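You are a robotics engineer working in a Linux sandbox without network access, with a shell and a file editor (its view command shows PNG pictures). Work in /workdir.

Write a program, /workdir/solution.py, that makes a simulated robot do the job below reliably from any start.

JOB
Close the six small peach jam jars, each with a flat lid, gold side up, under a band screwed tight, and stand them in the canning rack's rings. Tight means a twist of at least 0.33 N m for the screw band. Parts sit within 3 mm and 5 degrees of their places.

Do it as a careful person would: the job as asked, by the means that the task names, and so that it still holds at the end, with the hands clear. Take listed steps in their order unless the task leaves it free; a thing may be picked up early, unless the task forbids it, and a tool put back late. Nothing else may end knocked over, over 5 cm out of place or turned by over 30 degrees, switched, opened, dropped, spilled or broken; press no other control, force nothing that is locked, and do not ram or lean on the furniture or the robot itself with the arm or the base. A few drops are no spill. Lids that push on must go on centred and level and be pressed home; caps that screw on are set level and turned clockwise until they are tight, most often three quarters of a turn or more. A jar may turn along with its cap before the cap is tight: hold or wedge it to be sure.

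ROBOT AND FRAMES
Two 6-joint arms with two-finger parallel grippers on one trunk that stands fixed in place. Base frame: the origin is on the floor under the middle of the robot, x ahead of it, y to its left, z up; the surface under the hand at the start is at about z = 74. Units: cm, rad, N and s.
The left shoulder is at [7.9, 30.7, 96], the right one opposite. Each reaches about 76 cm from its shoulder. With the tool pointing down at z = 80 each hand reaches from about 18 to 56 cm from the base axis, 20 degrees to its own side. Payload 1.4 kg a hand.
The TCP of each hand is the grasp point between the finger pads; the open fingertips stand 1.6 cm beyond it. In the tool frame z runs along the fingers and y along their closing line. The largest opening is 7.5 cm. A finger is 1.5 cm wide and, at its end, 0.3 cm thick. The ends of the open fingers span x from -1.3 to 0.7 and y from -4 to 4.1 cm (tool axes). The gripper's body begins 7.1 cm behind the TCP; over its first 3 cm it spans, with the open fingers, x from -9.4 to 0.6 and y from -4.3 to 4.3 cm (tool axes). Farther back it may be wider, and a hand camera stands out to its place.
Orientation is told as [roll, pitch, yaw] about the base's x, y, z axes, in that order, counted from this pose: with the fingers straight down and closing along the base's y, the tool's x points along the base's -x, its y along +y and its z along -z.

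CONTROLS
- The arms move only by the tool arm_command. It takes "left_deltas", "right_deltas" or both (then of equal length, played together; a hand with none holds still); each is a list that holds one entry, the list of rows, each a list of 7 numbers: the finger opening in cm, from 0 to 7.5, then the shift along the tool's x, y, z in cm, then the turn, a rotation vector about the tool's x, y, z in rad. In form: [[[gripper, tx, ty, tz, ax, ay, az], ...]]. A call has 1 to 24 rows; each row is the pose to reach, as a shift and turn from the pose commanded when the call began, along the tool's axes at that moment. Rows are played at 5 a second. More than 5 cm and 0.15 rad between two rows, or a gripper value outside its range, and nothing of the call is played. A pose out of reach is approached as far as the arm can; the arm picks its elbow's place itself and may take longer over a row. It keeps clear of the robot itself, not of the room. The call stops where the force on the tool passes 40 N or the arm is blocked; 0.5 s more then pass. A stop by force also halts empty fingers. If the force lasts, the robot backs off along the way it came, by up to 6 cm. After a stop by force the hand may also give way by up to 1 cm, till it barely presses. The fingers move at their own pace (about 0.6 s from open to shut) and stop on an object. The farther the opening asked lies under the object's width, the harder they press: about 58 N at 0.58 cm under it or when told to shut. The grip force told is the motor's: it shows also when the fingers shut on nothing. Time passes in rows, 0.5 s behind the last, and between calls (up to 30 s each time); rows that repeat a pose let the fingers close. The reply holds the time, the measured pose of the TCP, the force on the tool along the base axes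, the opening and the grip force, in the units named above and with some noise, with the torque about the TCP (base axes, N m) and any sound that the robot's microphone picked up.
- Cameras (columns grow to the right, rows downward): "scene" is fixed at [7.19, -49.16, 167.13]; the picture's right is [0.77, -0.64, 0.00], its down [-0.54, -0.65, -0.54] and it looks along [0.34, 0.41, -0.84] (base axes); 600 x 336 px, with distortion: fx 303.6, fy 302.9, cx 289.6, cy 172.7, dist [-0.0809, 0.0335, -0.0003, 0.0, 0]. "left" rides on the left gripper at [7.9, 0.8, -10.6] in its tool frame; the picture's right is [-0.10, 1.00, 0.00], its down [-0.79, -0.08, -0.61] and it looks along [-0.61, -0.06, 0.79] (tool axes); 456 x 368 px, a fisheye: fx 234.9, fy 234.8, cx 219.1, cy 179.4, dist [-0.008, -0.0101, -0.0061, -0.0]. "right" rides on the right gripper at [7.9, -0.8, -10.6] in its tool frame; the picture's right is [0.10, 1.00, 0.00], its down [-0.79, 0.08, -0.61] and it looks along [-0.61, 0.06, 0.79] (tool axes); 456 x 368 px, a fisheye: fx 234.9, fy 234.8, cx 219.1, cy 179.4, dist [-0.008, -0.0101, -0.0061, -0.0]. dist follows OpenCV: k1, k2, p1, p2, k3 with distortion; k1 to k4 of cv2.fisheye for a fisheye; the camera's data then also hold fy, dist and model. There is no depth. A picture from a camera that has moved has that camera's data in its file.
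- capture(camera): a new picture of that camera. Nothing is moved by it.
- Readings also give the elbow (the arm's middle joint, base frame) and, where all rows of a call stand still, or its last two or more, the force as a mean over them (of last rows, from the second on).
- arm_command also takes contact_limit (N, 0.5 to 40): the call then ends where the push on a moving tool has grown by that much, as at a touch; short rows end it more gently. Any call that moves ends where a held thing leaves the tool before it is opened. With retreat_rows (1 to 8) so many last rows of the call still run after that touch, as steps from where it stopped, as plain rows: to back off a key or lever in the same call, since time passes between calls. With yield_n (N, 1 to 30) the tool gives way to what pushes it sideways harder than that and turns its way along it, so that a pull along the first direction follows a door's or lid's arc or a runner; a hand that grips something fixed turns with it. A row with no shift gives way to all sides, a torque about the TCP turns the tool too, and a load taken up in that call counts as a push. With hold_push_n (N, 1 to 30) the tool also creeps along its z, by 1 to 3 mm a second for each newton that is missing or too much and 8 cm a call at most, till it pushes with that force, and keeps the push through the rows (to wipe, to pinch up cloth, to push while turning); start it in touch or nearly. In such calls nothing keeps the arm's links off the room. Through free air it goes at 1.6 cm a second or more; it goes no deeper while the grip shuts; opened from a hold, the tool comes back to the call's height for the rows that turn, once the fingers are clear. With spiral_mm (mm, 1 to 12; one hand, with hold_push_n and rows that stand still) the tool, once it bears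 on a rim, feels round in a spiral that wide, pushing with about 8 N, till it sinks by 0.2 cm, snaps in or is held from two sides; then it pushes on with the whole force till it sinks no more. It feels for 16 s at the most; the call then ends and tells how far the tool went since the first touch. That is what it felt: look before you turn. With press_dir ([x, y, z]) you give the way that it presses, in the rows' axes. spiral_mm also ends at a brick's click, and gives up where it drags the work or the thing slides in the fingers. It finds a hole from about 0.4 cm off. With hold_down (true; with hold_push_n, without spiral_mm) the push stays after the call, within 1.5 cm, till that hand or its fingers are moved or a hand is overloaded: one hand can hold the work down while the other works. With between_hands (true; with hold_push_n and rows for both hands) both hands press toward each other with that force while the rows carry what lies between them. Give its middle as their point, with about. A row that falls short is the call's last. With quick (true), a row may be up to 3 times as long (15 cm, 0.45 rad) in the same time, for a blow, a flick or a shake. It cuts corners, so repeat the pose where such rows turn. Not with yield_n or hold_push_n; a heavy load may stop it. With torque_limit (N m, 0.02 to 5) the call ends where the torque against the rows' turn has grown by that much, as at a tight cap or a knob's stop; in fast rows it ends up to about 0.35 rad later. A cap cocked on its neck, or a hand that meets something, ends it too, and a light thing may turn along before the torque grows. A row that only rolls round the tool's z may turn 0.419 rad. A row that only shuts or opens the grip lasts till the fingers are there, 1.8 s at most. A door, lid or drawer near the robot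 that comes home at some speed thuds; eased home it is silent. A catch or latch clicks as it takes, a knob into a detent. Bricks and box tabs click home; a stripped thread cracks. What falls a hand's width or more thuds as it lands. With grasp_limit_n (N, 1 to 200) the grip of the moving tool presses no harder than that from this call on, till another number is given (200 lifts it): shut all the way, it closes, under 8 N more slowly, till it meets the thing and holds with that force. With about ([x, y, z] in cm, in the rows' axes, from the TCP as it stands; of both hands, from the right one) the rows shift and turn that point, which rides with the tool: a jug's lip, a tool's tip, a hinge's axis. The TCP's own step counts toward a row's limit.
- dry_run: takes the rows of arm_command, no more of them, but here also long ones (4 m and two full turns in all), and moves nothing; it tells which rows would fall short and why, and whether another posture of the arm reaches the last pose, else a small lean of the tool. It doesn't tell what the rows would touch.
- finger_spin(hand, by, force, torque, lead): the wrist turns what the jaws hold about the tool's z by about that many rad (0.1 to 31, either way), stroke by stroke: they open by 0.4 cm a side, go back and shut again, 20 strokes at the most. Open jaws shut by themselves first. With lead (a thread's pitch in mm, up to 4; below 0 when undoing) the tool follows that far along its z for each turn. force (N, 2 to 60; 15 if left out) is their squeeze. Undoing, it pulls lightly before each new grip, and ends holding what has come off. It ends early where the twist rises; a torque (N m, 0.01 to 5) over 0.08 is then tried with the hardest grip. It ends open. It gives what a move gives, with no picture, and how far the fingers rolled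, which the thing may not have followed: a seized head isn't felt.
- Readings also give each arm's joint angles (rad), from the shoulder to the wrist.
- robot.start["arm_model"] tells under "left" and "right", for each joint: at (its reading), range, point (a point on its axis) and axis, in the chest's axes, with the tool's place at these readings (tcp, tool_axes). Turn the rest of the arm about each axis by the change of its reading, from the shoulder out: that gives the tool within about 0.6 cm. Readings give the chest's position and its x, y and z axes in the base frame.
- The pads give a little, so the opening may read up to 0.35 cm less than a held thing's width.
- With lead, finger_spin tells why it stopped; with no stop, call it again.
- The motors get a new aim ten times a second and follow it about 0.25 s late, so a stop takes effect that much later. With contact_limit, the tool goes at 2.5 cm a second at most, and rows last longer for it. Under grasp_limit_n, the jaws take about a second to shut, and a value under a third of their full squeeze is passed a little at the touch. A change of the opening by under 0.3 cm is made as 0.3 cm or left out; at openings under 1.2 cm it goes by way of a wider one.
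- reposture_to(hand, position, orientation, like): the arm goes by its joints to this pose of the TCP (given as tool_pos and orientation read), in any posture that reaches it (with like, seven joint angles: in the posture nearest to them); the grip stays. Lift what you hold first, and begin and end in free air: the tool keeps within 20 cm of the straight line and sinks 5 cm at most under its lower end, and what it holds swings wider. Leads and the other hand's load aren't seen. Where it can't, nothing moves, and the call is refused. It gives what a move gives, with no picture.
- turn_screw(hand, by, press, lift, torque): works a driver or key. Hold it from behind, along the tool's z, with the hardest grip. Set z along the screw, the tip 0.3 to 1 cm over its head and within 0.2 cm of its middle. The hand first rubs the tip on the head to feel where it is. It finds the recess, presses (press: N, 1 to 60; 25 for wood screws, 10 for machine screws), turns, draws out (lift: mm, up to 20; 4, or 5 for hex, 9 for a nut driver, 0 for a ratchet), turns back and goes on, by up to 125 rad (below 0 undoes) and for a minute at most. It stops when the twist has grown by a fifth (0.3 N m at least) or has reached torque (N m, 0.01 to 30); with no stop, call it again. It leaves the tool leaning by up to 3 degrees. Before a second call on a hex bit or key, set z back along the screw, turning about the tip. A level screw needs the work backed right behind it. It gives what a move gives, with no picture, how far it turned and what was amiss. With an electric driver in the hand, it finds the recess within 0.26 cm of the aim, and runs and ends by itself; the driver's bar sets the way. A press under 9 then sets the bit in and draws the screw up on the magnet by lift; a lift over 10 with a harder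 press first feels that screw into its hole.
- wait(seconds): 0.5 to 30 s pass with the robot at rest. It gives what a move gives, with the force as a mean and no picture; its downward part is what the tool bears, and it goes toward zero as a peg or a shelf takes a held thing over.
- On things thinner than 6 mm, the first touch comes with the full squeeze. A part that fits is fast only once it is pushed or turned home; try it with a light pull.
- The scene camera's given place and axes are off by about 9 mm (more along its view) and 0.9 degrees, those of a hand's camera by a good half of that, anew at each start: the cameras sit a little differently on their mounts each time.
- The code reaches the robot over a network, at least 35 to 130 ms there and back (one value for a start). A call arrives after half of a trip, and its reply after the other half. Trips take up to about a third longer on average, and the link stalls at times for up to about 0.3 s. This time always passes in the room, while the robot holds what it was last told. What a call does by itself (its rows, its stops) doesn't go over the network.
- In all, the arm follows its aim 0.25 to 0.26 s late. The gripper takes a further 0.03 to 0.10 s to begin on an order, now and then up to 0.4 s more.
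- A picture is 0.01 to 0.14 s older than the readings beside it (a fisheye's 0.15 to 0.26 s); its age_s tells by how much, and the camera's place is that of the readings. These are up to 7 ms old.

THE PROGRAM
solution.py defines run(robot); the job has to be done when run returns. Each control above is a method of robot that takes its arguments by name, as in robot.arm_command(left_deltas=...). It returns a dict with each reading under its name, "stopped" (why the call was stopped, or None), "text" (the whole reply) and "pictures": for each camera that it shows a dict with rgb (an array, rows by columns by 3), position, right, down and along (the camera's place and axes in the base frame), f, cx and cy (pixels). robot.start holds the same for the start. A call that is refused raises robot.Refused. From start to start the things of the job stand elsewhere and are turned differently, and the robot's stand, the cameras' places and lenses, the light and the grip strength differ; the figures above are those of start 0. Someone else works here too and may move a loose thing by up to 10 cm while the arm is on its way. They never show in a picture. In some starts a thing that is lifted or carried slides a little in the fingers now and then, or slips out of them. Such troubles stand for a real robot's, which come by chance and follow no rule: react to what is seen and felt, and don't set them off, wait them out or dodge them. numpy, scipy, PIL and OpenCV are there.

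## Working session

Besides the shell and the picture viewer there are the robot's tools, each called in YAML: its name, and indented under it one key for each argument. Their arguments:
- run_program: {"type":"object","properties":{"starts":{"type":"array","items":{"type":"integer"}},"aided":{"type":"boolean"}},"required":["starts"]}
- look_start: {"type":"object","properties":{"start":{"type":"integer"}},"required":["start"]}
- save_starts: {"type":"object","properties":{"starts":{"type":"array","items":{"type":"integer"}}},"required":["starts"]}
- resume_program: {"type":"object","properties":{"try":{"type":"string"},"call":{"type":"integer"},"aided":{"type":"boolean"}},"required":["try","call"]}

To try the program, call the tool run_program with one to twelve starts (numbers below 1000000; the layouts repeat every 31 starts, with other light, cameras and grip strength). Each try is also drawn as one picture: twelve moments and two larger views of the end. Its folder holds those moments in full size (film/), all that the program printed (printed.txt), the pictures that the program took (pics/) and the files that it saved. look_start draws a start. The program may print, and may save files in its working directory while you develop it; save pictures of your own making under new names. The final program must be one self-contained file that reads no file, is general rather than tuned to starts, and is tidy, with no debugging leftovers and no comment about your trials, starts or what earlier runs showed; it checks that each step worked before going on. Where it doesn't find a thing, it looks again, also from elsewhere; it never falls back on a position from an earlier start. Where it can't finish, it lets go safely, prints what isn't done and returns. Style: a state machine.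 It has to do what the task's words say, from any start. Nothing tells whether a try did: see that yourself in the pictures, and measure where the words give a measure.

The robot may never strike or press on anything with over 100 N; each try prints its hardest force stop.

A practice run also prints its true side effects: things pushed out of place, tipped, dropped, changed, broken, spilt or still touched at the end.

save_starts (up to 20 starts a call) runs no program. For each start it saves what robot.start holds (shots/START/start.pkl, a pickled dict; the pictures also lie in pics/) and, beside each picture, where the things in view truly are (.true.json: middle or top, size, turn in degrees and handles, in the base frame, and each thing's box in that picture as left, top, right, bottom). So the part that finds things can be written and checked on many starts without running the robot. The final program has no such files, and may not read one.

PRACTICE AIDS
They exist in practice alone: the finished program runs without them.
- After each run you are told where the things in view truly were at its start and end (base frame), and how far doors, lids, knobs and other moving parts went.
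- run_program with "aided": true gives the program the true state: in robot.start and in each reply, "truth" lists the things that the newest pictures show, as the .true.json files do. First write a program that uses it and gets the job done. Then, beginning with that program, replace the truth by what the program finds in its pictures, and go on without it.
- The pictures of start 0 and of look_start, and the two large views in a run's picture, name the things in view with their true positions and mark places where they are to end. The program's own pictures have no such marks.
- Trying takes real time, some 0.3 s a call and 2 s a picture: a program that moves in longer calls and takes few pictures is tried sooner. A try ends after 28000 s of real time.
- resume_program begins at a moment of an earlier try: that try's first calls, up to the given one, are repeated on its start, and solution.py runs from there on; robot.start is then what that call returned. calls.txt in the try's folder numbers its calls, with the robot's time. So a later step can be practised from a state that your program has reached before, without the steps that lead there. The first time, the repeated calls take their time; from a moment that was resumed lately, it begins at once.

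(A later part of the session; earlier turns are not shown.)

```bash
cd /workdir && cat src/d_things.py && grep -n "def " src/f_survey.py
```

```text
# ---------------------------------------------------------------- finding the things

BOARD, POST = TABLE + 0.8, TABLE + 1.8      # the tops of the lids' board and of its posts
RING_TOP = TABLE + 3.2
LEDGE, LEDGE_LEVELS = 16.5, (80.0, 86.5)    # the plate that bears the arms may reach over the table
OVERTURNED = frame(about("x", np.pi), BAND_HEIGHT * Z)      # a band upside down in its place
CELL = 0.4
AREA = np.stack(np.meshgrid(np.arange(10, 90, CELL), np.arange(-68, 86, CELL), [0.0], indexing="ij"), -1)[:, :, 0]


def jam_paint(picture):
    return ramp(picture.colour, 0.25, 0.45) * ramp(picture.redness, 0.36, 0.44)


def gold_paint(picture):
    return ramp(picture.colour, 0.24, 0.38) * ramp(picture.redness, 0.44, 0.38)


def brass_paint(picture):
    return ramp(picture.colour, 0.07, 0.2) * ramp(picture.redness, 0.5, 0.42)


@dataclass(eq=False)
class Kind:
    """How a sort of thing looks and how it is held."""
    name: str
    shape: Shape
    paint: object       # marks the pixels that have its colour
    painted: tuple      # the radii between which its top has that colour
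    feet: tuple         # the levels on which it may stand
    radius: float
    height: float
    tip: float          # the fingertips' height over its foot when it is gripped
    hover: float        # the hand waits this far above that for a last look
    squeeze: float
    weight: float


OPEN_JAR = Kind("open jar", JAR, jam_paint, (0, 2.6), (TABLE,), 3.35, JAR_HEIGHT, 5.9, 5.2, 200, 4.2)
LIDDED_JAR = Kind("jar with a lid", LID_ON_JAR, gold_paint, (0, 3.1), (TABLE,), 3.35, 10.0, 5.9, 5.4, 200, 4.2)
BANDED_JAR = Kind("jar with a loose band", LOOSE_ON_JAR, gold_paint, (0, 3.3), (), 3.62, 10.9, 8.9, 2.6, 200, 4.3)
CLOSED_JAR = Kind("closed jar", BAND_ON_JAR, gold_paint, (0, 3.3), (TABLE, RACK_FLOOR), 3.62, 10.2, 7.4, 3.4, 200, 4.3)
FLAT_LID = Kind("lid", LID, gold_paint, (0, 3.1), (POST, TABLE), 3.35, 0.4, -0.1, 1.6, 12, 0.0)
SCREW_BAND = Kind("band", BAND, brass_paint, (2.9, 3.6), (TABLE,), 3.62, BAND_HEIGHT, 0.35, 1.8, 40, 0.0)
JARS = (OPEN_JAR, LIDDED_JAR, BANDED_JAR, CLOSED_JAR)
KINDS = (*JARS, FLAT_LID, SCREW_BAND)


@dataclass(eq=False)
class Thing:
    kind: Kind
    place: np.ndarray           # the middle of its foot, or of what it covers when it has fallen over
    off: np.ndarray = None      # how far it was seen to stand from the middle of its ring
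    fallen: np.ndarray = None   # a jar's pose, if it lies on its side
    slope: np.ndarray = None    # how a lid or band is turned, if it lies askew or on top of another
    doubtful: bool = False      # it has yet to be made out how it stands or lies
    nudges: int = 0             # how often it has been moved in its ring
    troubles: int = 0

    @property
    def radius(self):
        return self.kind.radius if self.fallen is None else 5.6

    @property
    def pose(self):
        return upright(self.place) if self.slope is None else frame(self.slope, self.place)

    @property
    def top(self):
        if self.fallen is not None:
            return np.r_[self.place[:2], self.fallen[2, 3] + 3.7 + 6.5 * abs(self.fallen[2, 2]) ** 0.6]
        return self.place + (self.kind.height + self.radius * np.hypot(*self.pose[:2, 2])) * Z

    @property
    def stray(self):
        """Whether it is a lid that has no post under it to leave room for the fingertips."""
        return self.kind is FLAT_LID and (self.slope is not None or self.place[2] < POST - 0.5)

    @property
    def centred(self):
        """Whether it is near enough to its ring's middle to be left alone."""
        return self.off is not None and np.hypot(*self.off[:2]) < min(0.14 + 0.02 * self.nudges, 0.24)


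def suggestions(picture, kind, foot, paint):
    """The places where the picture's colours suggest a thing of this kind."""
    level = foot + kind.shape.outline[-1][0, 2]
    points = AREA + [0, 0, level]
    pixels = picture.project(points)
    near = np.linalg.norm(points - picture.pose[:3, 3], axis=-1) < 2.5 * (picture.pose[2, 3] - level)
    marks = (picture.sample(paint(picture), pixels) - 0.5) * (picture.sees(pixels) & near)
    radius = np.hypot(*np.mgrid[-13:14, -13:14]) * CELL
    low, high = kind.painted
    own = (radius >= low) & (radius <= high)
    others = [zone / zone.sum() for zone in (abs(radius - high - 1.15) < 0.45, radius < low - 1.3) if zone.any()]
    score = cv2.filter2D(marks.astype(np.float32), -1, (own / own.sum() - np.mean(others, axis=0)).astype(np.float32))
    return AREA[(score > 0.35) & (score >= cv2.dilate(score, np.ones((9, 9), np.uint8)))] + [0, 0, foot]


def paint_share(picture, kind, place):
    """How much of the thing's top has its colour, or glares; None if it is not in view."""
    pixels = picture.project(place + circle(kind.painted[1] - 0.4, kind.shape.outline[-1][0, 2], 24))
    seen = picture.sees(pixels)
    paint = np.maximum(kind.paint(picture), ramp(picture.bright, 1.08, 1.18))
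    return picture.sample(paint, pixels)[seen].mean() if seen.mean() > 0.6 else None


def find_jam(picture, place):
    """A jar's place, mended sideways by the jam that shows through its glass; None if it is not about there."""
    side = np.cross([0, 0, 1], picture.pose[:3, 3] - place)
    side /= np.linalg.norm(side)
    steps, shifts = np.arange(-6.0, 6.01, 0.05), np.arange(-1.5, 1.51, 0.05)
    jam = ramp(picture.colour, 0.12, 0.32) * ramp(picture.redness, 0.34, 0.42) * ramp(picture.redness, 0.8, 0.65)
    across = place + steps[:, None, None] * side + np.outer(np.arange(3.0, 6.1, 0.5), [0, 0, 1])
    profile = picture.sample(jam, picture.project(across)).mean(axis=1)
    beyond = np.abs(steps - shifts[:, None]) - 3.1
    flanks = -beyond * np.exp(-(beyond / 0.8) ** 2)
    match = flanks @ profile / np.maximum(flanks, 0).sum(axis=1)
    return place + side * shifts[np.argmax(match)] if match.max() > 0.4 else None


def sightings_of(picture, kind, foot, paint, least, **freedom):
    """Where a picture may show this kind of thing: each sighting is the kind, a level, a place and a merit."""
    for place in suggestions(picture, kind, foot, paint):
        fit = fit_shape(picture, kind.shape, upright(place), **freedom)
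        if fit.support > least and fit.seen > 0.6:
            nearness = 30 / np.linalg.norm(fit.place - picture.pose[:3, 3])
            yield kind, foot, fit.place, (fit.support - least + 0.02) * fit.seen * nearness ** 2


def sight_things(picture):
    return [sighting for kind in KINDS for foot in kind.feet
            for sighting in sightings_of(picture, kind, foot, kind.paint, 0.55, reach=5.0, height=0.02)]


def nearest_views(pictures, place):
    """The three pictures that show the whole of a jar at this place from nearest."""
    points = place + np.vstack([circle(4.5, 3.4, 8), circle(3.0, 9.5, 8)])
    shown = [picture for picture in pictures if picture.sees(picture.project(points)).all()]
    return sorted(shown, key=lambda picture: gap(picture.pose[:3, 3], place))[:3]


def standing_place(pictures, kind, place, reach=6.0):
    """Where the nearest pictures agree on an upright jar at about this place and level, or None."""
    fits = [fit_shape(picture, kind.shape, upright(place), reach, 0.4) for picture in nearest_views(pictures, place)]
    if np.mean([fit.support * (abs(fit.place[2] - place[2]) < 1.0) for fit in fits] or [0.0]) < 0.6:
        return None
    return np.r_[np.median([fit.place[:2] for fit in fits], axis=0), place[2]]


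def find_things(pictures, sightings, least=0.1):
    """The things on which the pictures agree, the surest first."""
    claims = []
    for kind, foot, place, _ in sightings:
        places, merits = zip(*[(p, m) for k, f, p, m in sightings if k is kind and f == foot and gap(p, place) < 1.2])
        claims.append((sum(merits), Thing(kind, np.r_[np.average(places, axis=0, weights=merits)[:2], foot])))
    things = []
    for merit, thing in sorted(claims, key=lambda claim: -claim[0]):
        if merit < least or any(gap(thing.place, other.place) < 5.5 for other in things):
            continue
        shares = [paint_share(p, thing.kind, thing.place) for p in pictures if gap(p.pose[:3, 3], thing.place) < 42]
        if thing.kind not in JARS or np.mean([share for share in shares if share is not None] or [1.0]) > 0.25:
            thing.doubtful = thing.kind in JARS and standing_place(pictures, thing.kind, thing.place) is None
            things.append(thing)
    return things


def find_strays(pictures, kind, others):
    """Lids or bands that a survey has missed, since they lie askew or on top of others."""
    def is_new(place):
        return place[2] < POST + 2.0 and all(gap(place, o.place) > (6.0 if o.kind in JARS else 2.4) for o in others)

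    sightings = [sighting for picture, paint in product(pictures, {kind.paint, gold_paint})
                 for sighting in sightings_of(picture, kind, POST, paint, 0.45, reach=7.0, height=0.5, tilt=0.15)]
    strays = find_things(pictures, [sighting for sighting in sightings if is_new(sighting[2])], least=0.2)
    return [Thing(kind, stray.place, doubtful=True) for stray in strays]


def find_pose(pictures, kind, place):
    """How well close pictures agree on a lid or band near this place, at any level and slope, and its pose."""
    def agreement(fits):
        poses = np.array([fit.pose for fit in fits])
        merit = np.mean([fit.support for fit in fits]) - np.sum(np.std(poses[:, :3, 2:], axis=0) * [1.0, 0.2])
        return merit, frame(Rotation.from_matrix(poses[:, :3, :3]).mean().as_matrix(), poses[:, :3, 3].mean(axis=0))

    turns = [np.zeros(3), *circle(0.3, 0.0, 6)]
    starts = [frame(rot(turn), [*place[:2], level]) for turn, level in product(turns, (BOARD, POST))]
    starts += [start @ OVERTURNED for start in starts if kind is SCREW_BAND]
    guesses = [fit_shape(picture, kind.shape, start, 18.0, 0.5, 0.15) for picture, start in product(pictures, starts)]
    trials = [agreement([fit_shape(picture, kind.shape, guess.pose, 6.0, 0.3, 0.1) for picture in pictures])
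              for guess in sorted(guesses, key=lambda guess: -guess.support)[:10]]
    return max(trials, key=lambda trial: trial[0], default=(0.0, None))


def lying(place, heading, slope, level):
    """The pose of a jar with its middle over this place and its foot's edge at this level."""
    R = about("z", heading) @ about("y", np.pi / 2 - slope)
    return frame(R, [*(place - 4.9 * R[:, 2])[:2], level + 3.1 * np.cos(slope)])


def fit_fallen(picture, jar, pose):
    """How well the jar, on its side at about this pose, fits the picture, and its exact pose.

    Its band tells which end is the top; so does the place that it fell from."""
    shape = CLOSED_ON_SIDE if jar.kind in JARS[2:] else OPEN_ON_SIDE
    fit = fit_shape(picture, shape, pose, 12.0, 0.1 if pose[2, 3] < RING_TOP + 0.3 else 0.3, np.array([0.2, 0.08]))
    top, foot = (picture.sample(gold_paint(picture), picture.project(apply(fit.pose, circle(3.5, z, 24)[8:17])))
                 for z in (9.4, 1.0))
    away = (apply(fit.pose, 4.9 * Z) - (jar.place if jar.fallen is None else jar.fallen[:3, 3])) @ fit.pose[:3, 2]
    ends = 0.3 * np.mean(top - foot) if shape is CLOSED_ON_SIDE else 0.4 * min(np.sign(away), 0.0)
    return fit.support * min(1.0, 2 * fit.seen) + ends, fit.pose


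def lay_down(jar, pose):
    """Take over the pose in which a jar has come down."""
    if pose[2, 2] > 0.99:
        jar.fallen, jar.place, jar.off = None, pose[:3, 3], None
    else:
        jar.fallen, jar.place, jar.off = pose, np.r_[apply(pose, 4.9 * Z)[:2], TABLE], None
        jar.kind = OPEN_JAR if jar.kind is LIDDED_JAR else jar.kind


def jam_places(pictures):
    """The places at which the pictures agree on jam near the table."""
    points, votes, views = AREA + (TABLE + 3.4) * Z, 0.0, 0.3
    for picture in pictures:
        pixels = picture.project(points)
        seen = picture.sees(pixels) & (gap(points, picture.pose[:3, 3]) < 1.5 * (picture.pose[2, 3] - TABLE))
        votes, views = votes + seen * picture.sample(jam_paint(picture), pixels), views + seen
    blobs = gaussian_filter(votes / views, 2.0 / CELL) - gaussian_filter(votes / views, 5.0 / CELL)
    return AREA[(blobs > 0.15) & (blobs >= cv2.dilate(blobs, np.ones((9, 9), np.uint8)))] + TABLE * Z


def find_fallen(pictures, jar, others, rings):
    """The pose of a missing jar that lies on its side or stands on top of the rings, or None."""
    for place in [*sorted(jam_places(pictures), key=lambda place: gap(place, jar.place)), jar.place]:
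        if any(gap(place, other.place) < 6.0 for other in others):
            continue
        shown, stances = nearest_views(pictures, place), [(0.5, TABLE)]
        if gap(rings, place).min() > 5.5:
            stances += [(0.05, TABLE)]
        if gap(rings, place).min() < 7.5:
            stances += [(0.4, TABLE + 1.3), (0.05, RING_TOP), (-0.3, RING_TOP)]
            perch = standing_place(shown, jar.kind, np.r_[place[:2], RING_TOP], 18.0)
            if perch is not None:
                return upright(perch)
        guesses = [fit_fallen(picture, jar, lying(place, heading, *stance))
                   for picture, heading, stance in product(shown, np.arange(0, 6.2, 0.3), stances)]
        trials = [[fit_fallen(picture, jar, pose) for picture in shown]
                  for _, pose in sorted(guesses, key=lambda fit: -fit[0])[:4 * len(stances)]]
        fits = max(trials, key=lambda fits: sum(merit for merit, _ in fits), default=[(0.0, None)])
        merit, pose = max(fits, key=lambda fit: fit[0])
        if merit > 0.6 and standing_place(shown, jar.kind, place, 14.0) is None:
            return pose
    return None


def rack_holes(picture):
    found = find_holes(picture)
    return np.empty((0, 3)) if found is None else picture.on_plane(found[0], PLATE)


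def hole_errors(rack, places):
    """How far each place lies from the nearest hole of a rack at this pose."""
    cells = apply(inverse(rack), places)[:, :2] / HOLE_PITCH + (HOLE_COUNT - 1) / 2
    return (cells - np.clip(np.round(cells), 0, HOLE_COUNT - 1)) * HOLE_PITCH @ rack[:3, :2].T


def is_astray(rack, holes):
    return len(holes) > 0 and np.mean(np.linalg.norm(hole_errors(rack, holes), axis=1) > 0.7) > 0.15


def rack_shift(picture, rack, near):
    """How far the holes round a place appear from where they belong, or None if too few of them show."""
    places = dark_spots(picture)[1]
    errors = hole_errors(rack, places[np.linalg.norm(places - near, axis=1) < 13.0])
    errors = errors[np.linalg.norm(errors, axis=1) < 0.7]
    if len(errors) < 5:
        return None
    agreeing = errors[np.linalg.norm(errors - np.median(errors, axis=0), axis=1) < 0.2]
    return agreeing.mean(axis=0) if len(agreeing) >= max(5, 0.6 * len(errors)) else None


def find_rack(views):
    """The rack's pose from the holes seen in several views, or None."""
    holes = max(views, key=len)
    distances, nearest = cKDTree(holes).query(holes, 3)
    steps = (holes[nearest[:, 1:]] - holes[:, None])[distances[:, 1:] < 1.2 * HOLE_PITCH]
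    R = rot([0, 0, np.angle(np.exp(4j * np.arctan2(steps[:, 1], steps[:, 0])).mean()) / 4])
    phase = np.angle(np.exp(2j * np.pi * (holes @ R)[:, :2] / HOLE_PITCH).mean(axis=0))
    grid = frame(R, R @ [*phase * HOLE_PITCH / (2 * np.pi), PLATE])
    rack = rack_in_grid(apply(inverse(grid), np.vstack(views)))
    return None if rack is None else grid @ rack


def find_ledge(picture):
    """How far forward the plate under the arms reaches, from a picture taken above its edge, where it is darkest."""
    xs, ys = np.arange(12.0, 21.0, 0.1), picture.pose[1, 3] + np.arange(-16.0, 16.0)
    reaches = []
    for z in LEDGE_LEVELS:
        pixels = picture.project(np.stack(np.meshgrid(xs, ys, [z]), -1)[:, :, 0])
        bright = np.average(picture.sample(picture.bright, pixels), axis=0, weights=picture.sees(pixels) + 1e-6)
        reaches.append(xs[bright < 1.08 * bright.min()].max())
    return float(np.clip(min(reaches) + 0.4, LEDGE - 2, LEDGE + 2.2))


13:def view_of(arm, target, distance, lean=0.0, spin=0.0):
25:def try_to_go(scene, arm, goal):
34:def follow(arm, rows):
46:def go(scene, arm, goal):
51:def home_of(arm):
57:def is_home(arm):
61:def go_home(scene, arm):
66:def survey_rack(scene, arm):
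89:def calibrate_arms(scene, arms):
103:def measure_ledge(scene, arms):
112:def overview(scene, arm, sweep):
```

```bash
cd /workdir && cat src/f_survey.py src/g_skills.py
```

```text
# ---------------------------------------------------------------- moving about and looking round

CLEAR = TABLE + 17.0                        # the hand is above everything from this height on
RACK_GUESSES = ((45, 8), (38, 8), (52, 8), (45, 22), (45, -6))
RACK_VIEWS = ((0.15, -0.7, 36), (0.3, -1.4, 32), (0.7, -0.6, 37), (0.8, 0.1, 35),      # lean, spin, distance
              (0.6, 0.9, 33), (0.3, 1.4, 34), (0.0, 0.6, 31), (0.1, 0.0, 29))
OVERVIEWS = {"left": ((-18, 30, 0.0), (-18, 40, 1.2), (6, -6, 0.0), (-2, 10, 1.2), (-2, 30, 1.2), (14, 30, 1.2),
                      (6, 40, 1.2), (-2, 30, -1.2), (-2, 50, -1.2), (-18, 50, -1.2)),   # x and y from the rack, spin
             "right": ((-10, -40, -1.2), (-18, -40, 0.0), (-10, -30, 0.0), (-18, -10, 0.0), (0, -12, 1.2),
                       (-2, -30, 1.2), (6, -42, 0.0), (-10, -40, 1.2))}


def view_of(arm, target, distance, lean=0.0, spin=0.0):
    """A pose in free air, near the one wished for, from which the camera sees the target."""
    heading = arm.chain.heading_to(target)
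    for beyond, more in product((0.0, 2.0, 4.0), sorted(np.arange(-0.48, 0.9, 0.08), key=abs)):
        R = tool_axes(heading, lean + more, spin)
        T = frame(R, target + beyond * about("z", heading)[:, 0] - R @ (SIGHT * distance + arm.mount[:3, 3]))
        T = raised(T, max(0.0, CLEAR - min(T[2, 3], apply(T, arm.mount[:3, 3])[2])))
        if arm.chain.reaches(T, margin=0.12) and arm.chain.bend(T) < 2.5 and arm.chain.distance_to(T[:3, 3]) > 21:
            return T
    return None


def try_to_go(scene, arm, goal):
    for find in [] if goal is None else [scene.route] if arm.hold is None else [scene.low_route, scene.route]:
        rows = find(arm, arm.pose, goal, arm.hold)
        if rows is not None:
            follow(arm, rows)
            return True
    return False


def follow(arm, rows):
    """Follow a way. Before a jar is raised over anything, make sure that it has not slid down on to the table."""
    load, halts = 0.0 if arm.hold is None else arm.hold.thing.kind.weight, []
    if load:
        low = (rows @ arm.hold.in_tool)[:, 2, 3] < TABLE + 3.0
        halts = [n + 1 for n in np.flatnonzero(low[:-1] & ~low[1:] & arm.can_halt(rows[:-1], arm.hold)) if n > 3]
    for part in np.split(rows, halts):
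        arm.play([*part, part[-1]], load=load)
        if arm.unburdened:
            raise Setback("the jar has slid down in the fingers")


def go(scene, arm, goal):
    if not try_to_go(scene, arm, goal):
        raise Setback(f"the {arm.name} arm finds no free way")


def home_of(arm):
    """Out of the other arm's way, high over its own side."""
    heading, place = (0.6, [28.0, 45.0]) if arm.name == "left" else (-0.9, [23.0, -52.0])
    return frame(tool_axes(heading, 0.2), [*place, CLEAR + 6])


def is_home(arm):
    return np.linalg.norm(arm.pose[:3, 3] - home_of(arm)[:3, 3]) < 2.0


def go_home(scene, arm):
    if not is_home(arm):
        go(scene, arm, home_of(arm))


def survey_rack(scene, arm):
    """Calibrate the arm on the rack's holes; returns the rack's pose as this arm knows it."""
    arm.rack_views = []
    for x, y in RACK_GUESSES:
        if try_to_go(scene, arm, view_of(arm, np.array([x, y, PLATE]), 38, 0.3)):
            holes = arm.note_rack(arm.look())
            if holes is not None:
                break
    else:
        raise Setback("the rack is not to be seen")
    for sweep in range(4):
        for lean, spin, distance in RACK_VIEWS:
            middle = (holes.min(axis=0) + holes.max(axis=0)) / 2
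            if try_to_go(scene, arm, view_of(arm, middle, distance + 2 * sweep, lean, spin * (1 - 0.2 * sweep))):
                picture = arm.look()
                more = arm.note_rack(picture)
                holes = holes if more is None else np.vstack([holes, more])
        rack = arm.calibrate(picture) if len(arm.rack_views) >= 8 else None
        if rack is not None:
            return rack
    raise Setback(f"the {arm.name} arm could not be calibrated")


def calibrate_arms(scene, arms):
    """Calibrate both arms and give them one frame; returns the rack's pose in it."""
    racks = []
    for arm in arms:
        racks.append(survey_rack(scene, arm))
        go_home(scene, arm)
    if racks[0][:3, 0] @ racks[1][:3, 0] < 0:
        racks[1] = turned(racks[1], about("z", np.pi))
    rack = between(*racks, 0.5)
    for arm, own in zip(arms, racks):
        arm.chain.base = rack @ inverse(own) @ arm.chain.base
    return rack


def measure_ledge(scene, arms):
    reaches = []
    for arm, y in zip(arms, (18.0, -8.0)):
        if any(try_to_go(scene, arm, view_of(arm, np.array([x, y, TABLE]), 36)) for x in (26.0, 28.0, 30.0)):
            reaches.append(find_ledge(arm.look()))
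            go_home(scene, arm)
    return max(reaches, default=LEDGE + 2.2)


def overview(scene, arm, sweep):
    """Pictures of the arm's side of the table and of where missing jars were, from other sides in each sweep."""
    targets = [(np.array([max(scene.rack[0, 3] + x, 27.0), scene.rack[1, 3] + y, TABLE]), spin)
               for x, y, spin in OVERVIEWS[arm.name]]
    targets += [(jar.place + 4.0 * Z, 0.0) for jar in scene.lost if arm.chain.distance_to(jar.place) < 62]
    pictures = []
    for target, spin in targets:
        view = view_of(arm, target, 36, 0.0, (spin, -spin or 0.9, -0.9 * (spin == 0))[sweep])
        if view is not None and scene.allows(arm, view[None, None], margin=1.0)[0] and try_to_go(scene, arm, view):
            pictures.append(arm.look())
    go_home(scene, arm)
    return pictures


# ---------------------------------------------------------------- handling the things

TWIST = 0.56            # N m as the wrists read it, which leaves a margin for their friction
VICE_LEAN, VICE_TIP = np.pi / 2, 1.3     # of the level hand that holds a jar by its body
JAWS_MIDDLE = 0.06      # the fingers meet this far along the tool's y
SHORTFALL = 0.15        # a carried jar's foot hangs this much nearer to the arm
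SWAY = 0.09             # a sinking hand strays this far outward, since the wrist lags; a rising one further inward


def close_views(scene, arm, thing, axes=(), distance=20.0):
    """Pictures of a thing from close by, from up to three sides."""
    cameras = []
    for view in scene.viewpoints(arm, thing, distance, axes):
        camera = apply(view, arm.mount[:3, 3])
        if all(gap(camera, other) > 7.0 for other in cameras) and try_to_go(scene, arm, view):
            yield arm.look()
            cameras.append(camera)
            if len(cameras) == 3:
                return


def locate(scene, arm, thing, axes=(), distance=20.0):
    """Measure a thing's place from close by; returns the picture that told."""
    start = upright(scene.standing(thing.place)) if thing.slope is None else thing.pose
    for picture in close_views(scene, arm, thing, axes, distance):
        fit = fit_shape(picture, thing.kind.shape, start, reach=12.0, height=0.15)
        painted = paint_share(picture, thing.kind, fit.place) or 0.0
        if fit.support > 0.6 and fit.seen > 0.6 and painted > 0.4 and gap(fit.place, thing.place) < 1.5:
            thing.place = fit.place
            return picture
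    raise Setback(f"the {thing.kind.name} is not where it was")


def last_look(picture, thing):
    """Make sure from just above that the thing is still in its place; returns that place as it now appears."""
    fit = fit_shape(picture, thing.kind.shape, thing.pose, reach=12.0, height=0.2)
    if fit.support > 0.55 and gap(fit.place, thing.place) < 0.9:
        return fit.place
    place = find_jam(picture, thing.place) if thing.kind in JARS else fit.place if fit.support > 0.4 else None
    if place is None or gap(place, thing.place) > 0.8:
        raise Setback(f"the {thing.kind.name} has moved")
    return place


def check_hold(arm, picture):
    """Measure how a held lid or band sits in the fingers, in which it may have slid or tipped."""
    hold, shape = arm.hold, arm.hold.thing.kind.shape
    expected = picture.tool @ hold.in_tool
    fit = fit_shape(picture, shape, expected, reach=10.0, height=0.12)
    if fit.support < 0.6:
        starts = (raised(turned(expected, rot(tip * picture.tool[:3, 1])), slide)
                  for slide, tip in product((0.0, -0.3, -0.6), (0.0, -0.1, 0.1, -0.2, 0.2)))
        slid = max((fit_shape(picture, shape, start, 12.0, 0.2, 0.05) for start in starts), key=lambda fit: fit.support)
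        fit = slid if slid.support > fit.support + 0.12 else fit
    if fit.support < 0.4:
        raise Setback(f"the {hold.thing.kind.name} does not sit well in the fingers")
    hold.in_tool = inverse(picture.tool) @ fit.pose


def check_width(arm, kind):
    if abs(arm.width - (2 * kind.radius - 0.2)) > 0.4:
        raise Setback(f"the {arm.name} hand does not hold the {kind.name}")


def reach_round(arm, goal, lead, depth):
    """Lower the open hand in front of a thing and draw it back round it; tells whether the way was free."""
    brink = raised(shifted(goal, lead), depth + 0.4)
    arm.move(brink, 0.6)
    arm.settle(brink, [0.4, 0.08, 0.3])
    free = arm.descend(raised(brink, -1.0) if lead.any() else goal, 1.4)
    if free:
        arm.settle(goal, [0.2, 0.15, 0.12], tries=5)
    return not arm.touches or arm.pose[2, 3] < goal[2, 3] + 0.25


def grasp(scene, arm, hold, swing):
    """Come down on a thing and grip it where it stands."""
    thing, kind = hold.thing, hold.thing.kind
    locate(scene, arm, thing, axes=[hold.pose(arm, thing.place, swing)[:3, :3]])
    lead = scene.lead(arm, hold, swing)
    hover = shifted(hold.pose(arm, thing.place, swing), lead + kind.hover * Z)
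    go(scene, arm, hover)
    for _ in range(3):
        arm.settle(hover, [0.3, 0.15, 0.3])
        thing.place = last_look(arm.look(), thing)
        if reach_round(arm, hold.pose(arm, thing.place, swing), lead, kind.height - kind.tip):
            break
        arm.relax()
        arm.rise(hover[2, 3] - arm.pose[2, 3])
    else:
        raise Setback(f"the {arm.name} hand has met something")
    if thing.stray:
        arm.settle(raised(hold.pose(arm, thing.place, swing), -STRAY_TIP - 0.15), [0.2, 0.15, 0.12], tries=3)
    arm.grip(0.0, kind.squeeze)
    check_width(arm, kind)
    hold.in_tool[:3, 3] = apply(inverse(arm.pose), thing.place)
    hold.in_tool[1, 3] = JAWS_MIDDLE
    hold.origin = thing.place, swing
    arm.hold = hold


def lift(scene, arm):
    hold, goal, width = arm.hold, scene.lifted(arm, arm.hold, *arm.hold.origin), arm.width
    for _ in range(3):
        arm.move(goal, load=hold.thing.kind.weight)
        if arm.pose[2, 3] > goal[2, 3] - 1.0:
            break
    check_width(arm, hold.thing.kind)
    if hold.thing.kind in JARS[:2] and arm.width < width - 0.1:         # the fingers have come up to its neck
        lower(arm, np.r_[arm.held_pose[:2, 3], hold.origin[0][2]], hold.origin[1], 0.5, np.inf)
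    elif not arm.unburdened:
        return
    if hold.thing.kind is not BANDED_JAR:
        raise Setback("the jar has slid down in the fingers")
    jar, (place, swing) = hold.thing, hold.origin
    jar.kind, hold.thing = LIDDED_JAR, Thing(SCREW_BAND, place + THREAD_START * Z)
    hold.in_tool, hold.origin = hold.in_tool @ upright(THREAD_START * Z), (hold.thing.place, swing)
    scene.things.append(hold.thing)
    arm.load = 0.0
    raise Setback("the band has not taken the jar's thread")


def take(scene, arm, hold, swing):
    """Grip a thing and lift it; a jar at arm's length is lifted only as it is carried off."""
    grasp(scene, arm, hold, swing)
    if arm.can_halt(arm.pose, hold):
        lift(scene, arm)
    if hold.thing.kind not in JARS:
        check_hold(arm, arm.look())


def let_go(arm, height):
    arm.grip(OPEN)
    arm.hold, arm.load = None, 0.0
    arm.rise(height)


def lower(arm, place, swing, within, leeway):
    """Stand the held thing this near its place, let that bear the weight only then, and withdraw.

    If it touches down early by less than the leeway, it has only slid in the fingers."""
    hold, kind = arm.hold, arm.hold.thing.kind
    goal = hold.pose(arm, place, swing)
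    for attempt in range(6):
        if attempt:
            arm.move(raised(goal, 0.9), load=kind.weight)
        if arm.descend(raised(goal, 0.6), 1.0):
            arm.settle(raised(goal, 0.6), [within, 0.7 * within, 0.25])
            arm.descend(goal, 0.35)
        early = arm.pose[2, 3] - goal[2, 3]
        if early > hold.slid + leeway:
            hold.slid = early
            arm.rise(1.5)
            raise Setback(f"something is in the way of the {kind.name}, or it has slid in the fingers")
        arm.play([raised(arm.pose, -0.1)] * 6, load=0.0)
        error = (arm.held_pose[:3, 3] - place) * [1, 1, 0]
        if np.linalg.norm(error) < within * (1 + 0.12 * attempt) or early > 0.7:
            break
        goal = shifted(goal, -0.4 * error)
    hold.thing.place, hold.thing.off, hold.thing.slope = np.r_[arm.held_pose[:2, 3], place[2]], None, None
    arm.relax()
    let_go(arm, kind.hover)


def set_down(scene, arm, place, swing):
    hold = arm.hold
    go(scene, arm, scene.lifted(arm, hold, place, swing))
    check_width(arm, hold.thing.kind)
    if scene.ring_at(place) is None:
        return lower(arm, place, swing, 0.5, 1.2)
    picture = arm.look()
    if is_astray(scene.rack, rack_holes(picture)):
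        raise Setback("the rack has moved")
    shift = rack_shift(picture, scene.rack, place)
    place = place + SHORTFALL * np.cross(arm.pose[:3, 1], Z) + (0.0 if shift is None else shift)
    arm.settle(raised(hold.pose(arm, place, swing), scene.lift(place) - 0.6), [0.12, 0.12, 0.3])
    lower(arm, place, swing, 0.1, 2.1)


def nudge(scene, arm, hold, swing, shift):
    """Move a thing a little way where it stands."""
    grasp(scene, arm, hold, swing)
    place = hold.thing.place + shift
    arm.move(raised(hold.pose(arm, place, swing), 0.6), speed=0.3, load=hold.thing.kind.weight)
    lower(arm, place, swing, 0.1, np.inf)


def measure_in_ring(scene, arm, jar):
    """How far a jar stands off its ring's middle, measured against the holes round it."""
    picture = locate(scene, arm, jar, distance=25.0)
    ring = scene.ring_at(jar.place)
    if ring is None:
        raise Setback("the jar does not stand in a ring")
    place = fit_shape(picture, jar.kind.shape, upright(scene.standing(jar.place)), height=0.01).place
    shift = rack_shift(picture, scene.rack, ring)
    return (place - ring - (0.0 if shift is None else shift)) * [1, 1, 0]


def hover_over(scene, arm, jar, offset, swing):
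    """Bring the held lid or band exactly over a jar, with its foot at this offset from the jar's."""
    hold = arm.hold
    check_hold(arm, locate(scene, arm, jar, axes=[hold.pose(arm, jar.place, swing)[:3, :3]]))
    goal = hold.pose(arm, jar.place + offset, swing)
    go(scene, arm, raised(goal, 1.0))
    arm.settle(goal, [0.08, 0.05, 0.15], tries=6)


def press_down(arm):
    """Press with the held thing where it is; returns the height that its foot comes to."""
    arm.play([arm.pose] * 3, push=np.array([0.5, 1.0, 1.0]) * PRESS)
    return arm.held_pose[2, 3]


def lay_lid(scene, arm, jar, swing):
    """Lay the held lid on the jar, without the fingertips bearing on its rim."""
    hold = arm.hold
    hover_over(scene, arm, jar, (LID_SEAT + 1.0) * Z, swing)
    seen = find_jam(arm.look(), jar.place)
    if seen is not None and gap(seen, jar.place) > 0.7:
        raise Setback("the jar has moved")
    goal = hold.pose(arm, jar.place + (LID_SEAT + 0.3) * Z, swing)
    arm.descend(goal, 0.4)
    arm.settle(goal, [0.1, 0.1, 0.12], tries=3)
    hold.thing.place, hold.thing.slope = jar.place + LID_SEAT * Z, None
    jar.kind = LIDDED_JAR
    let_go(arm, 3.0)


def centre_lid(scene, arm, lid, jar):
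    """A lid settles in the middle of the rim; one that has stayed on its edge is moved there.

    The fingers take it across the way it is off, where it stands out over the jar's neck on both sides."""
    for _ in range(4):
        locate(scene, arm, lid)
        shift, hold = (jar.place - lid.place) * [1, 1, 0], Hold(lid, 0.0)
        along = np.arctan2(shift[1], shift[0]) - arm.chain.heading_to(lid.place)
        swings = scene.swings(arm, hold, lid.place)
        if np.linalg.norm(shift) < 0.25 or not swings:
            break
        nudge(scene, arm, hold, min(swings, key=lambda swing: abs(np.sin(swing - along)) + 0.05 * abs(swing)), shift)
    jar.place[:2] = lid.place[:2]


def seat_band(scene, arm, jar, swing):
    """Set the held band level over the lid, down on the jar's thread.

    If it stays on the lid, the wrist feels on which side. If it has shifted the lid, it draws it back over the neck."""
    hold, sway = arm.hold, SWAY * about("z", arm.chain.heading_to(jar.place))[:, 0]
    aside, neck = -sway, None
    for _ in range(4):
        hover_over(scene, arm, jar, aside + (LIDDED_JAR.height + 0.4) * Z, swing)
        neck = jar.place if neck is None else neck
        arm.descend(hold.pose(arm, jar.place + aside + THREAD_START * Z, swing), 0.4)
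        high = press_down(arm) - jar.place[2] - THREAD_START
        if high > 0.2 and gap(jar.place, neck) > 0.3:
            arm.relax()
            jar.place = np.r_[neck[:2], jar.place[2]]
            arm.settle(hold.pose(arm, np.r_[neck[:2], arm.held_pose[2, 3]], swing), [0.1, 0.1, 0.5])
            high = press_down(arm) - jar.place[2] - THREAD_START
        if -0.6 < high < 0.35:
            return
        if high > 0:
            toward = np.cross(Z, arm.reading("wrist_torque"))
            aside += 0.14 * toward / max(np.linalg.norm(toward), 0.2)
        else:
            neck = None
        arm.relax()
        arm.move(shifted(arm.pose, 1.2 * Z + 5 * sway))
        arm.rise(1.5)
    raise Setback("the band does not go over the lid")


def along_thread(arm, start, swings):
    """The poses that turn the held band through these swings, about its own axis and down its thread."""
    return raised(arm.hold.pose(arm, start, swings), (swings - swings[0]) * THREAD_PITCH / (2 * np.pi))


def turn_band(arm, stroke):
    """Turn the held band on to the thread of the standing jar, which is pressed on the table meanwhile."""
    swings = np.linspace(stroke[0], stroke[-1], int((stroke[0] - stroke[-1]) / 0.12) + 2)
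    poses = along_thread(arm, arm.held_pose[:3, 3], swings)
    arm.play([*poses[1:], poses[-1]], push=PRESS, twist=0.05)
    arm.relax()


def vice_poses(arm, jar, place, swing):
    """The poses by which a level hand comes to a jar in the air: its entry, its halt and its grip."""
    grip = Hold(jar, VICE_LEAN, VICE_TIP).pose(arm, place, swing)
    back = -grip[..., :3, 2]
    entry = shifted(Hold(jar, VICE_LEAN - 0.25, VICE_TIP).pose(arm, place, swing), 15.0 * back + 2.0 * Z)
    return np.stack([entry, shifted(grip, 5.5 * back), grip], axis=-3)


def plan_meeting(scene, turner, holder, jar):
    """Where one hand can hold the jar by its band in the air and the other by its body."""
    places = np.array(list(product(range(22, 49, 2), range(-46, -6, 2), TABLE + np.array([12, 14, 16.5]))))
    swings = np.array([0.0, 0.15, -0.15, 0.3, -0.3])
    costs = (gap(places, jar.place) / 4 + np.abs(holder.chain.distance_to(places) - 62) + 2 * places[:, 2]
             + np.abs(turner.chain.distance_to(places) - 28) + 3 * np.maximum(scene.front - places[:, 0], 0))
    for place in places[np.argsort(costs)]:
        good = scene.allows(holder, vice_poses(holder, jar, place, swings), jar, margin=1.0)
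        stroke = scene.stroke(turner, turner.hold, place, jar) if good.any() else []
        if len(stroke) >= 16:
            return place, swings[good][0], stroke
    raise Setback("the hands find no place to meet")


def grip_jar_body(holder, jar, place, swing):
    """Close the level hand, from its halt, round the jar that the other hand holds out."""
    holder.settle(vice_poses(holder, jar, place, swing)[1], [0.25, 0.12, 0.3])
    place = find_jam(holder.look(), place)
    if place is None:
        raise Setback("the jar does not hang from its band")
    _, halt, grip = vice_poses(holder, jar, place, swing)
    holder.settle(halt, [0.25, 0.08, 0.3])
    for share in (0.35, 0.7, 1.0):
        holder.move(between(halt, grip, share), 0.8)
        if holder.touches:
            raise Setback(f"the {holder.name} hand has met something")
    holder.settle(grip, [0.2, 0.15, 0.2])
    holder.grip(0.0)
    check_width(holder, OPEN_JAR)


def twist_band(turner, holder, stroke):
    """Turn the band on the held jar till it is tight or the stroke ends; tells whether it is tight."""
    poses = along_thread(turner, turner.held_pose[:3, 3], np.arange(stroke[0], stroke[-1] - 0.05, -0.03))
    if not turner.play(poses[2:-6:2], torque_limit=0.25):
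        return False
    tight = False
    for pose in poses[np.argmin(np.linalg.norm(poses[:, :3, :3] - turner.pose[:3, :3], axis=(1, 2))) + 1:]:
        turner.play([pose] * 3, push=0.0)
        tight = (turner.reading("wrist_torque")[2] - holder.reading("wrist_torque")[2]) / 2 > TWIST
        if tight:
            break
    turner.relax()
    return tight


def tighten(scene, turner, holder):
    """Screw the band tight in the air: one hand turns it while the other holds the jar."""
    jar = turner.hold.thing
    place, swing, stroke = plan_meeting(scene, turner, holder, jar)
    entry, halt, _ = vice_poses(holder, jar, place, swing)
    start = turner.hold.pose(turner, place, stroke[0])
    for _ in range(4):
        go(scene, turner, start)
        turner.settle(start, 0.15)
        if is_home(holder):
            with scene.keeping_out(place, 11.0, TABLE + 60):
                go(scene, holder, entry)
        holder.move(halt, speed=2.0)
        try:
            grip_jar_body(holder, jar, place, swing)
            if twist_band(turner, holder, stroke):
                jar.kind = CLOSED_JAR
        finally:
            holder.grip(OPEN)
            holder.move(halt)
            holder.move(entry, speed=2.0)
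        if jar.kind is CLOSED_JAR:
            break
    with scene.keeping_out(place, 11.0, TABLE + 60):
        go_home(scene, holder)
    if jar.kind is not CLOSED_JAR:
        raise Setback("the band does not get tight")


def rising_poses(jar, turn, lean, drag, hoist):
    """The tool's poses that take a fallen jar by its top and swing it up over the edge of its foot."""
    axis, height = jar.fallen[:3, 2], jar.kind.height - 0.8
    heading, angles = np.arctan2(axis[1], axis[0]), np.linspace(np.arcsin(axis[2]), np.pi / 2, 24)
    arc = (height + 3.3j) * np.exp(1j * angles) + (drag + 1j * hoist) * np.minimum(np.linspace(0, 2, 24), 1)
    way = np.outer((arc - arc[0]).real, about("z", heading)[:, 0]) + np.outer((arc - arc[0]).imag, Z)
    R = tool_axes(heading + turn, lean)
    return frame(R, apply(jar.fallen, height * Z) + way - R @ HOLD)


def stand_up(scene, arm, jar, grip):
    """Stand a fallen jar on its foot. The grip is light, so that the jar can pivot between the pads."""
    def look_from(view):
        go(scene, arm, view)
        arm.settle(view, [0.3, 0.15, 0.3])
        merit, pose = fit_fallen(arm.look(), jar, jar.fallen)
        if merit < 0.4:
            raise Setback("the fallen jar is not where it was")
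        lay_down(jar, pose)
        return rising_poses(jar, *grip)

    poses = look_from(next(scene.viewpoints(arm, jar, 22.0, rising_poses(jar, *grip)[:1, :3, :3]), None))
    poses = look_from(raised(poses[0], 6.5))
    if not reach_round(arm, poses[0], np.zeros(3), 4.6):
        raise Setback(f"the {arm.name} hand has met something")
    arm.grip(0.0, 8)
    _, lean, _, hoist = grip
    for part, load in zip(np.split(poses, 6), jar.kind.weight * np.linspace(0.5, 1.0 if hoist else 0.0, 6)):
        arm.play([*part, part[-1]], load=load)
        if arm.width < 5.5:
            raise Setback(f"the {arm.name} hand does not hold the fallen jar")
    foot = apply(arm.pose, HOLD) - (jar.kind.height - 0.8) * Z
    jar.fallen, jar.place = None, np.r_[foot[:2], RING_TOP if hoist else TABLE]
    if not hoist:
        return let_go(arm, 4.0)
    arm.grip(0.0)
    arm.hold = Hold(jar, lean)
    arm.hold.in_tool[:3, 3], arm.hold.origin = apply(inverse(arm.pose), foot), (jar.place, 0.0)
    put_back(scene, arm)


def put_back(scene, arm, skip=0):
    """Set the held thing down where it was taken, or else on a free spot near there."""
    hold, (origin, _) = arm.hold, arm.hold.origin
    if hold.thing.kind not in JARS:
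        hold.in_tool = Hold(hold.thing, hold.lean).in_tool      # the table levels it if it has tipped
    places, spare = scene.spots(hold.thing)
    own = [] if hold.slid or (hold.thing.kind is not FLAT_LID and origin[2] > RING_TOP - 1.0) else [origin]
    ways = np.abs(gap(places, arm.held_pose[:3, 3]) - 9.0) if hold.slid else gap(places, origin)
    for place in [*own, *best_apart(places, ways - 2 * np.minimum(spare, 4.0), 40)][skip:]:
        for swing in scene.swings(arm, hold, place)[:3]:
            goal = scene.lifted(arm, hold, place, swing)
            if arm.can_halt(goal, hold) and scene.route(arm, arm.pose, goal, hold) is not None:
                return set_down(scene, arm, place, swing)
    raise Setback(f"there is no place for the {hold.thing.kind.name}")
```

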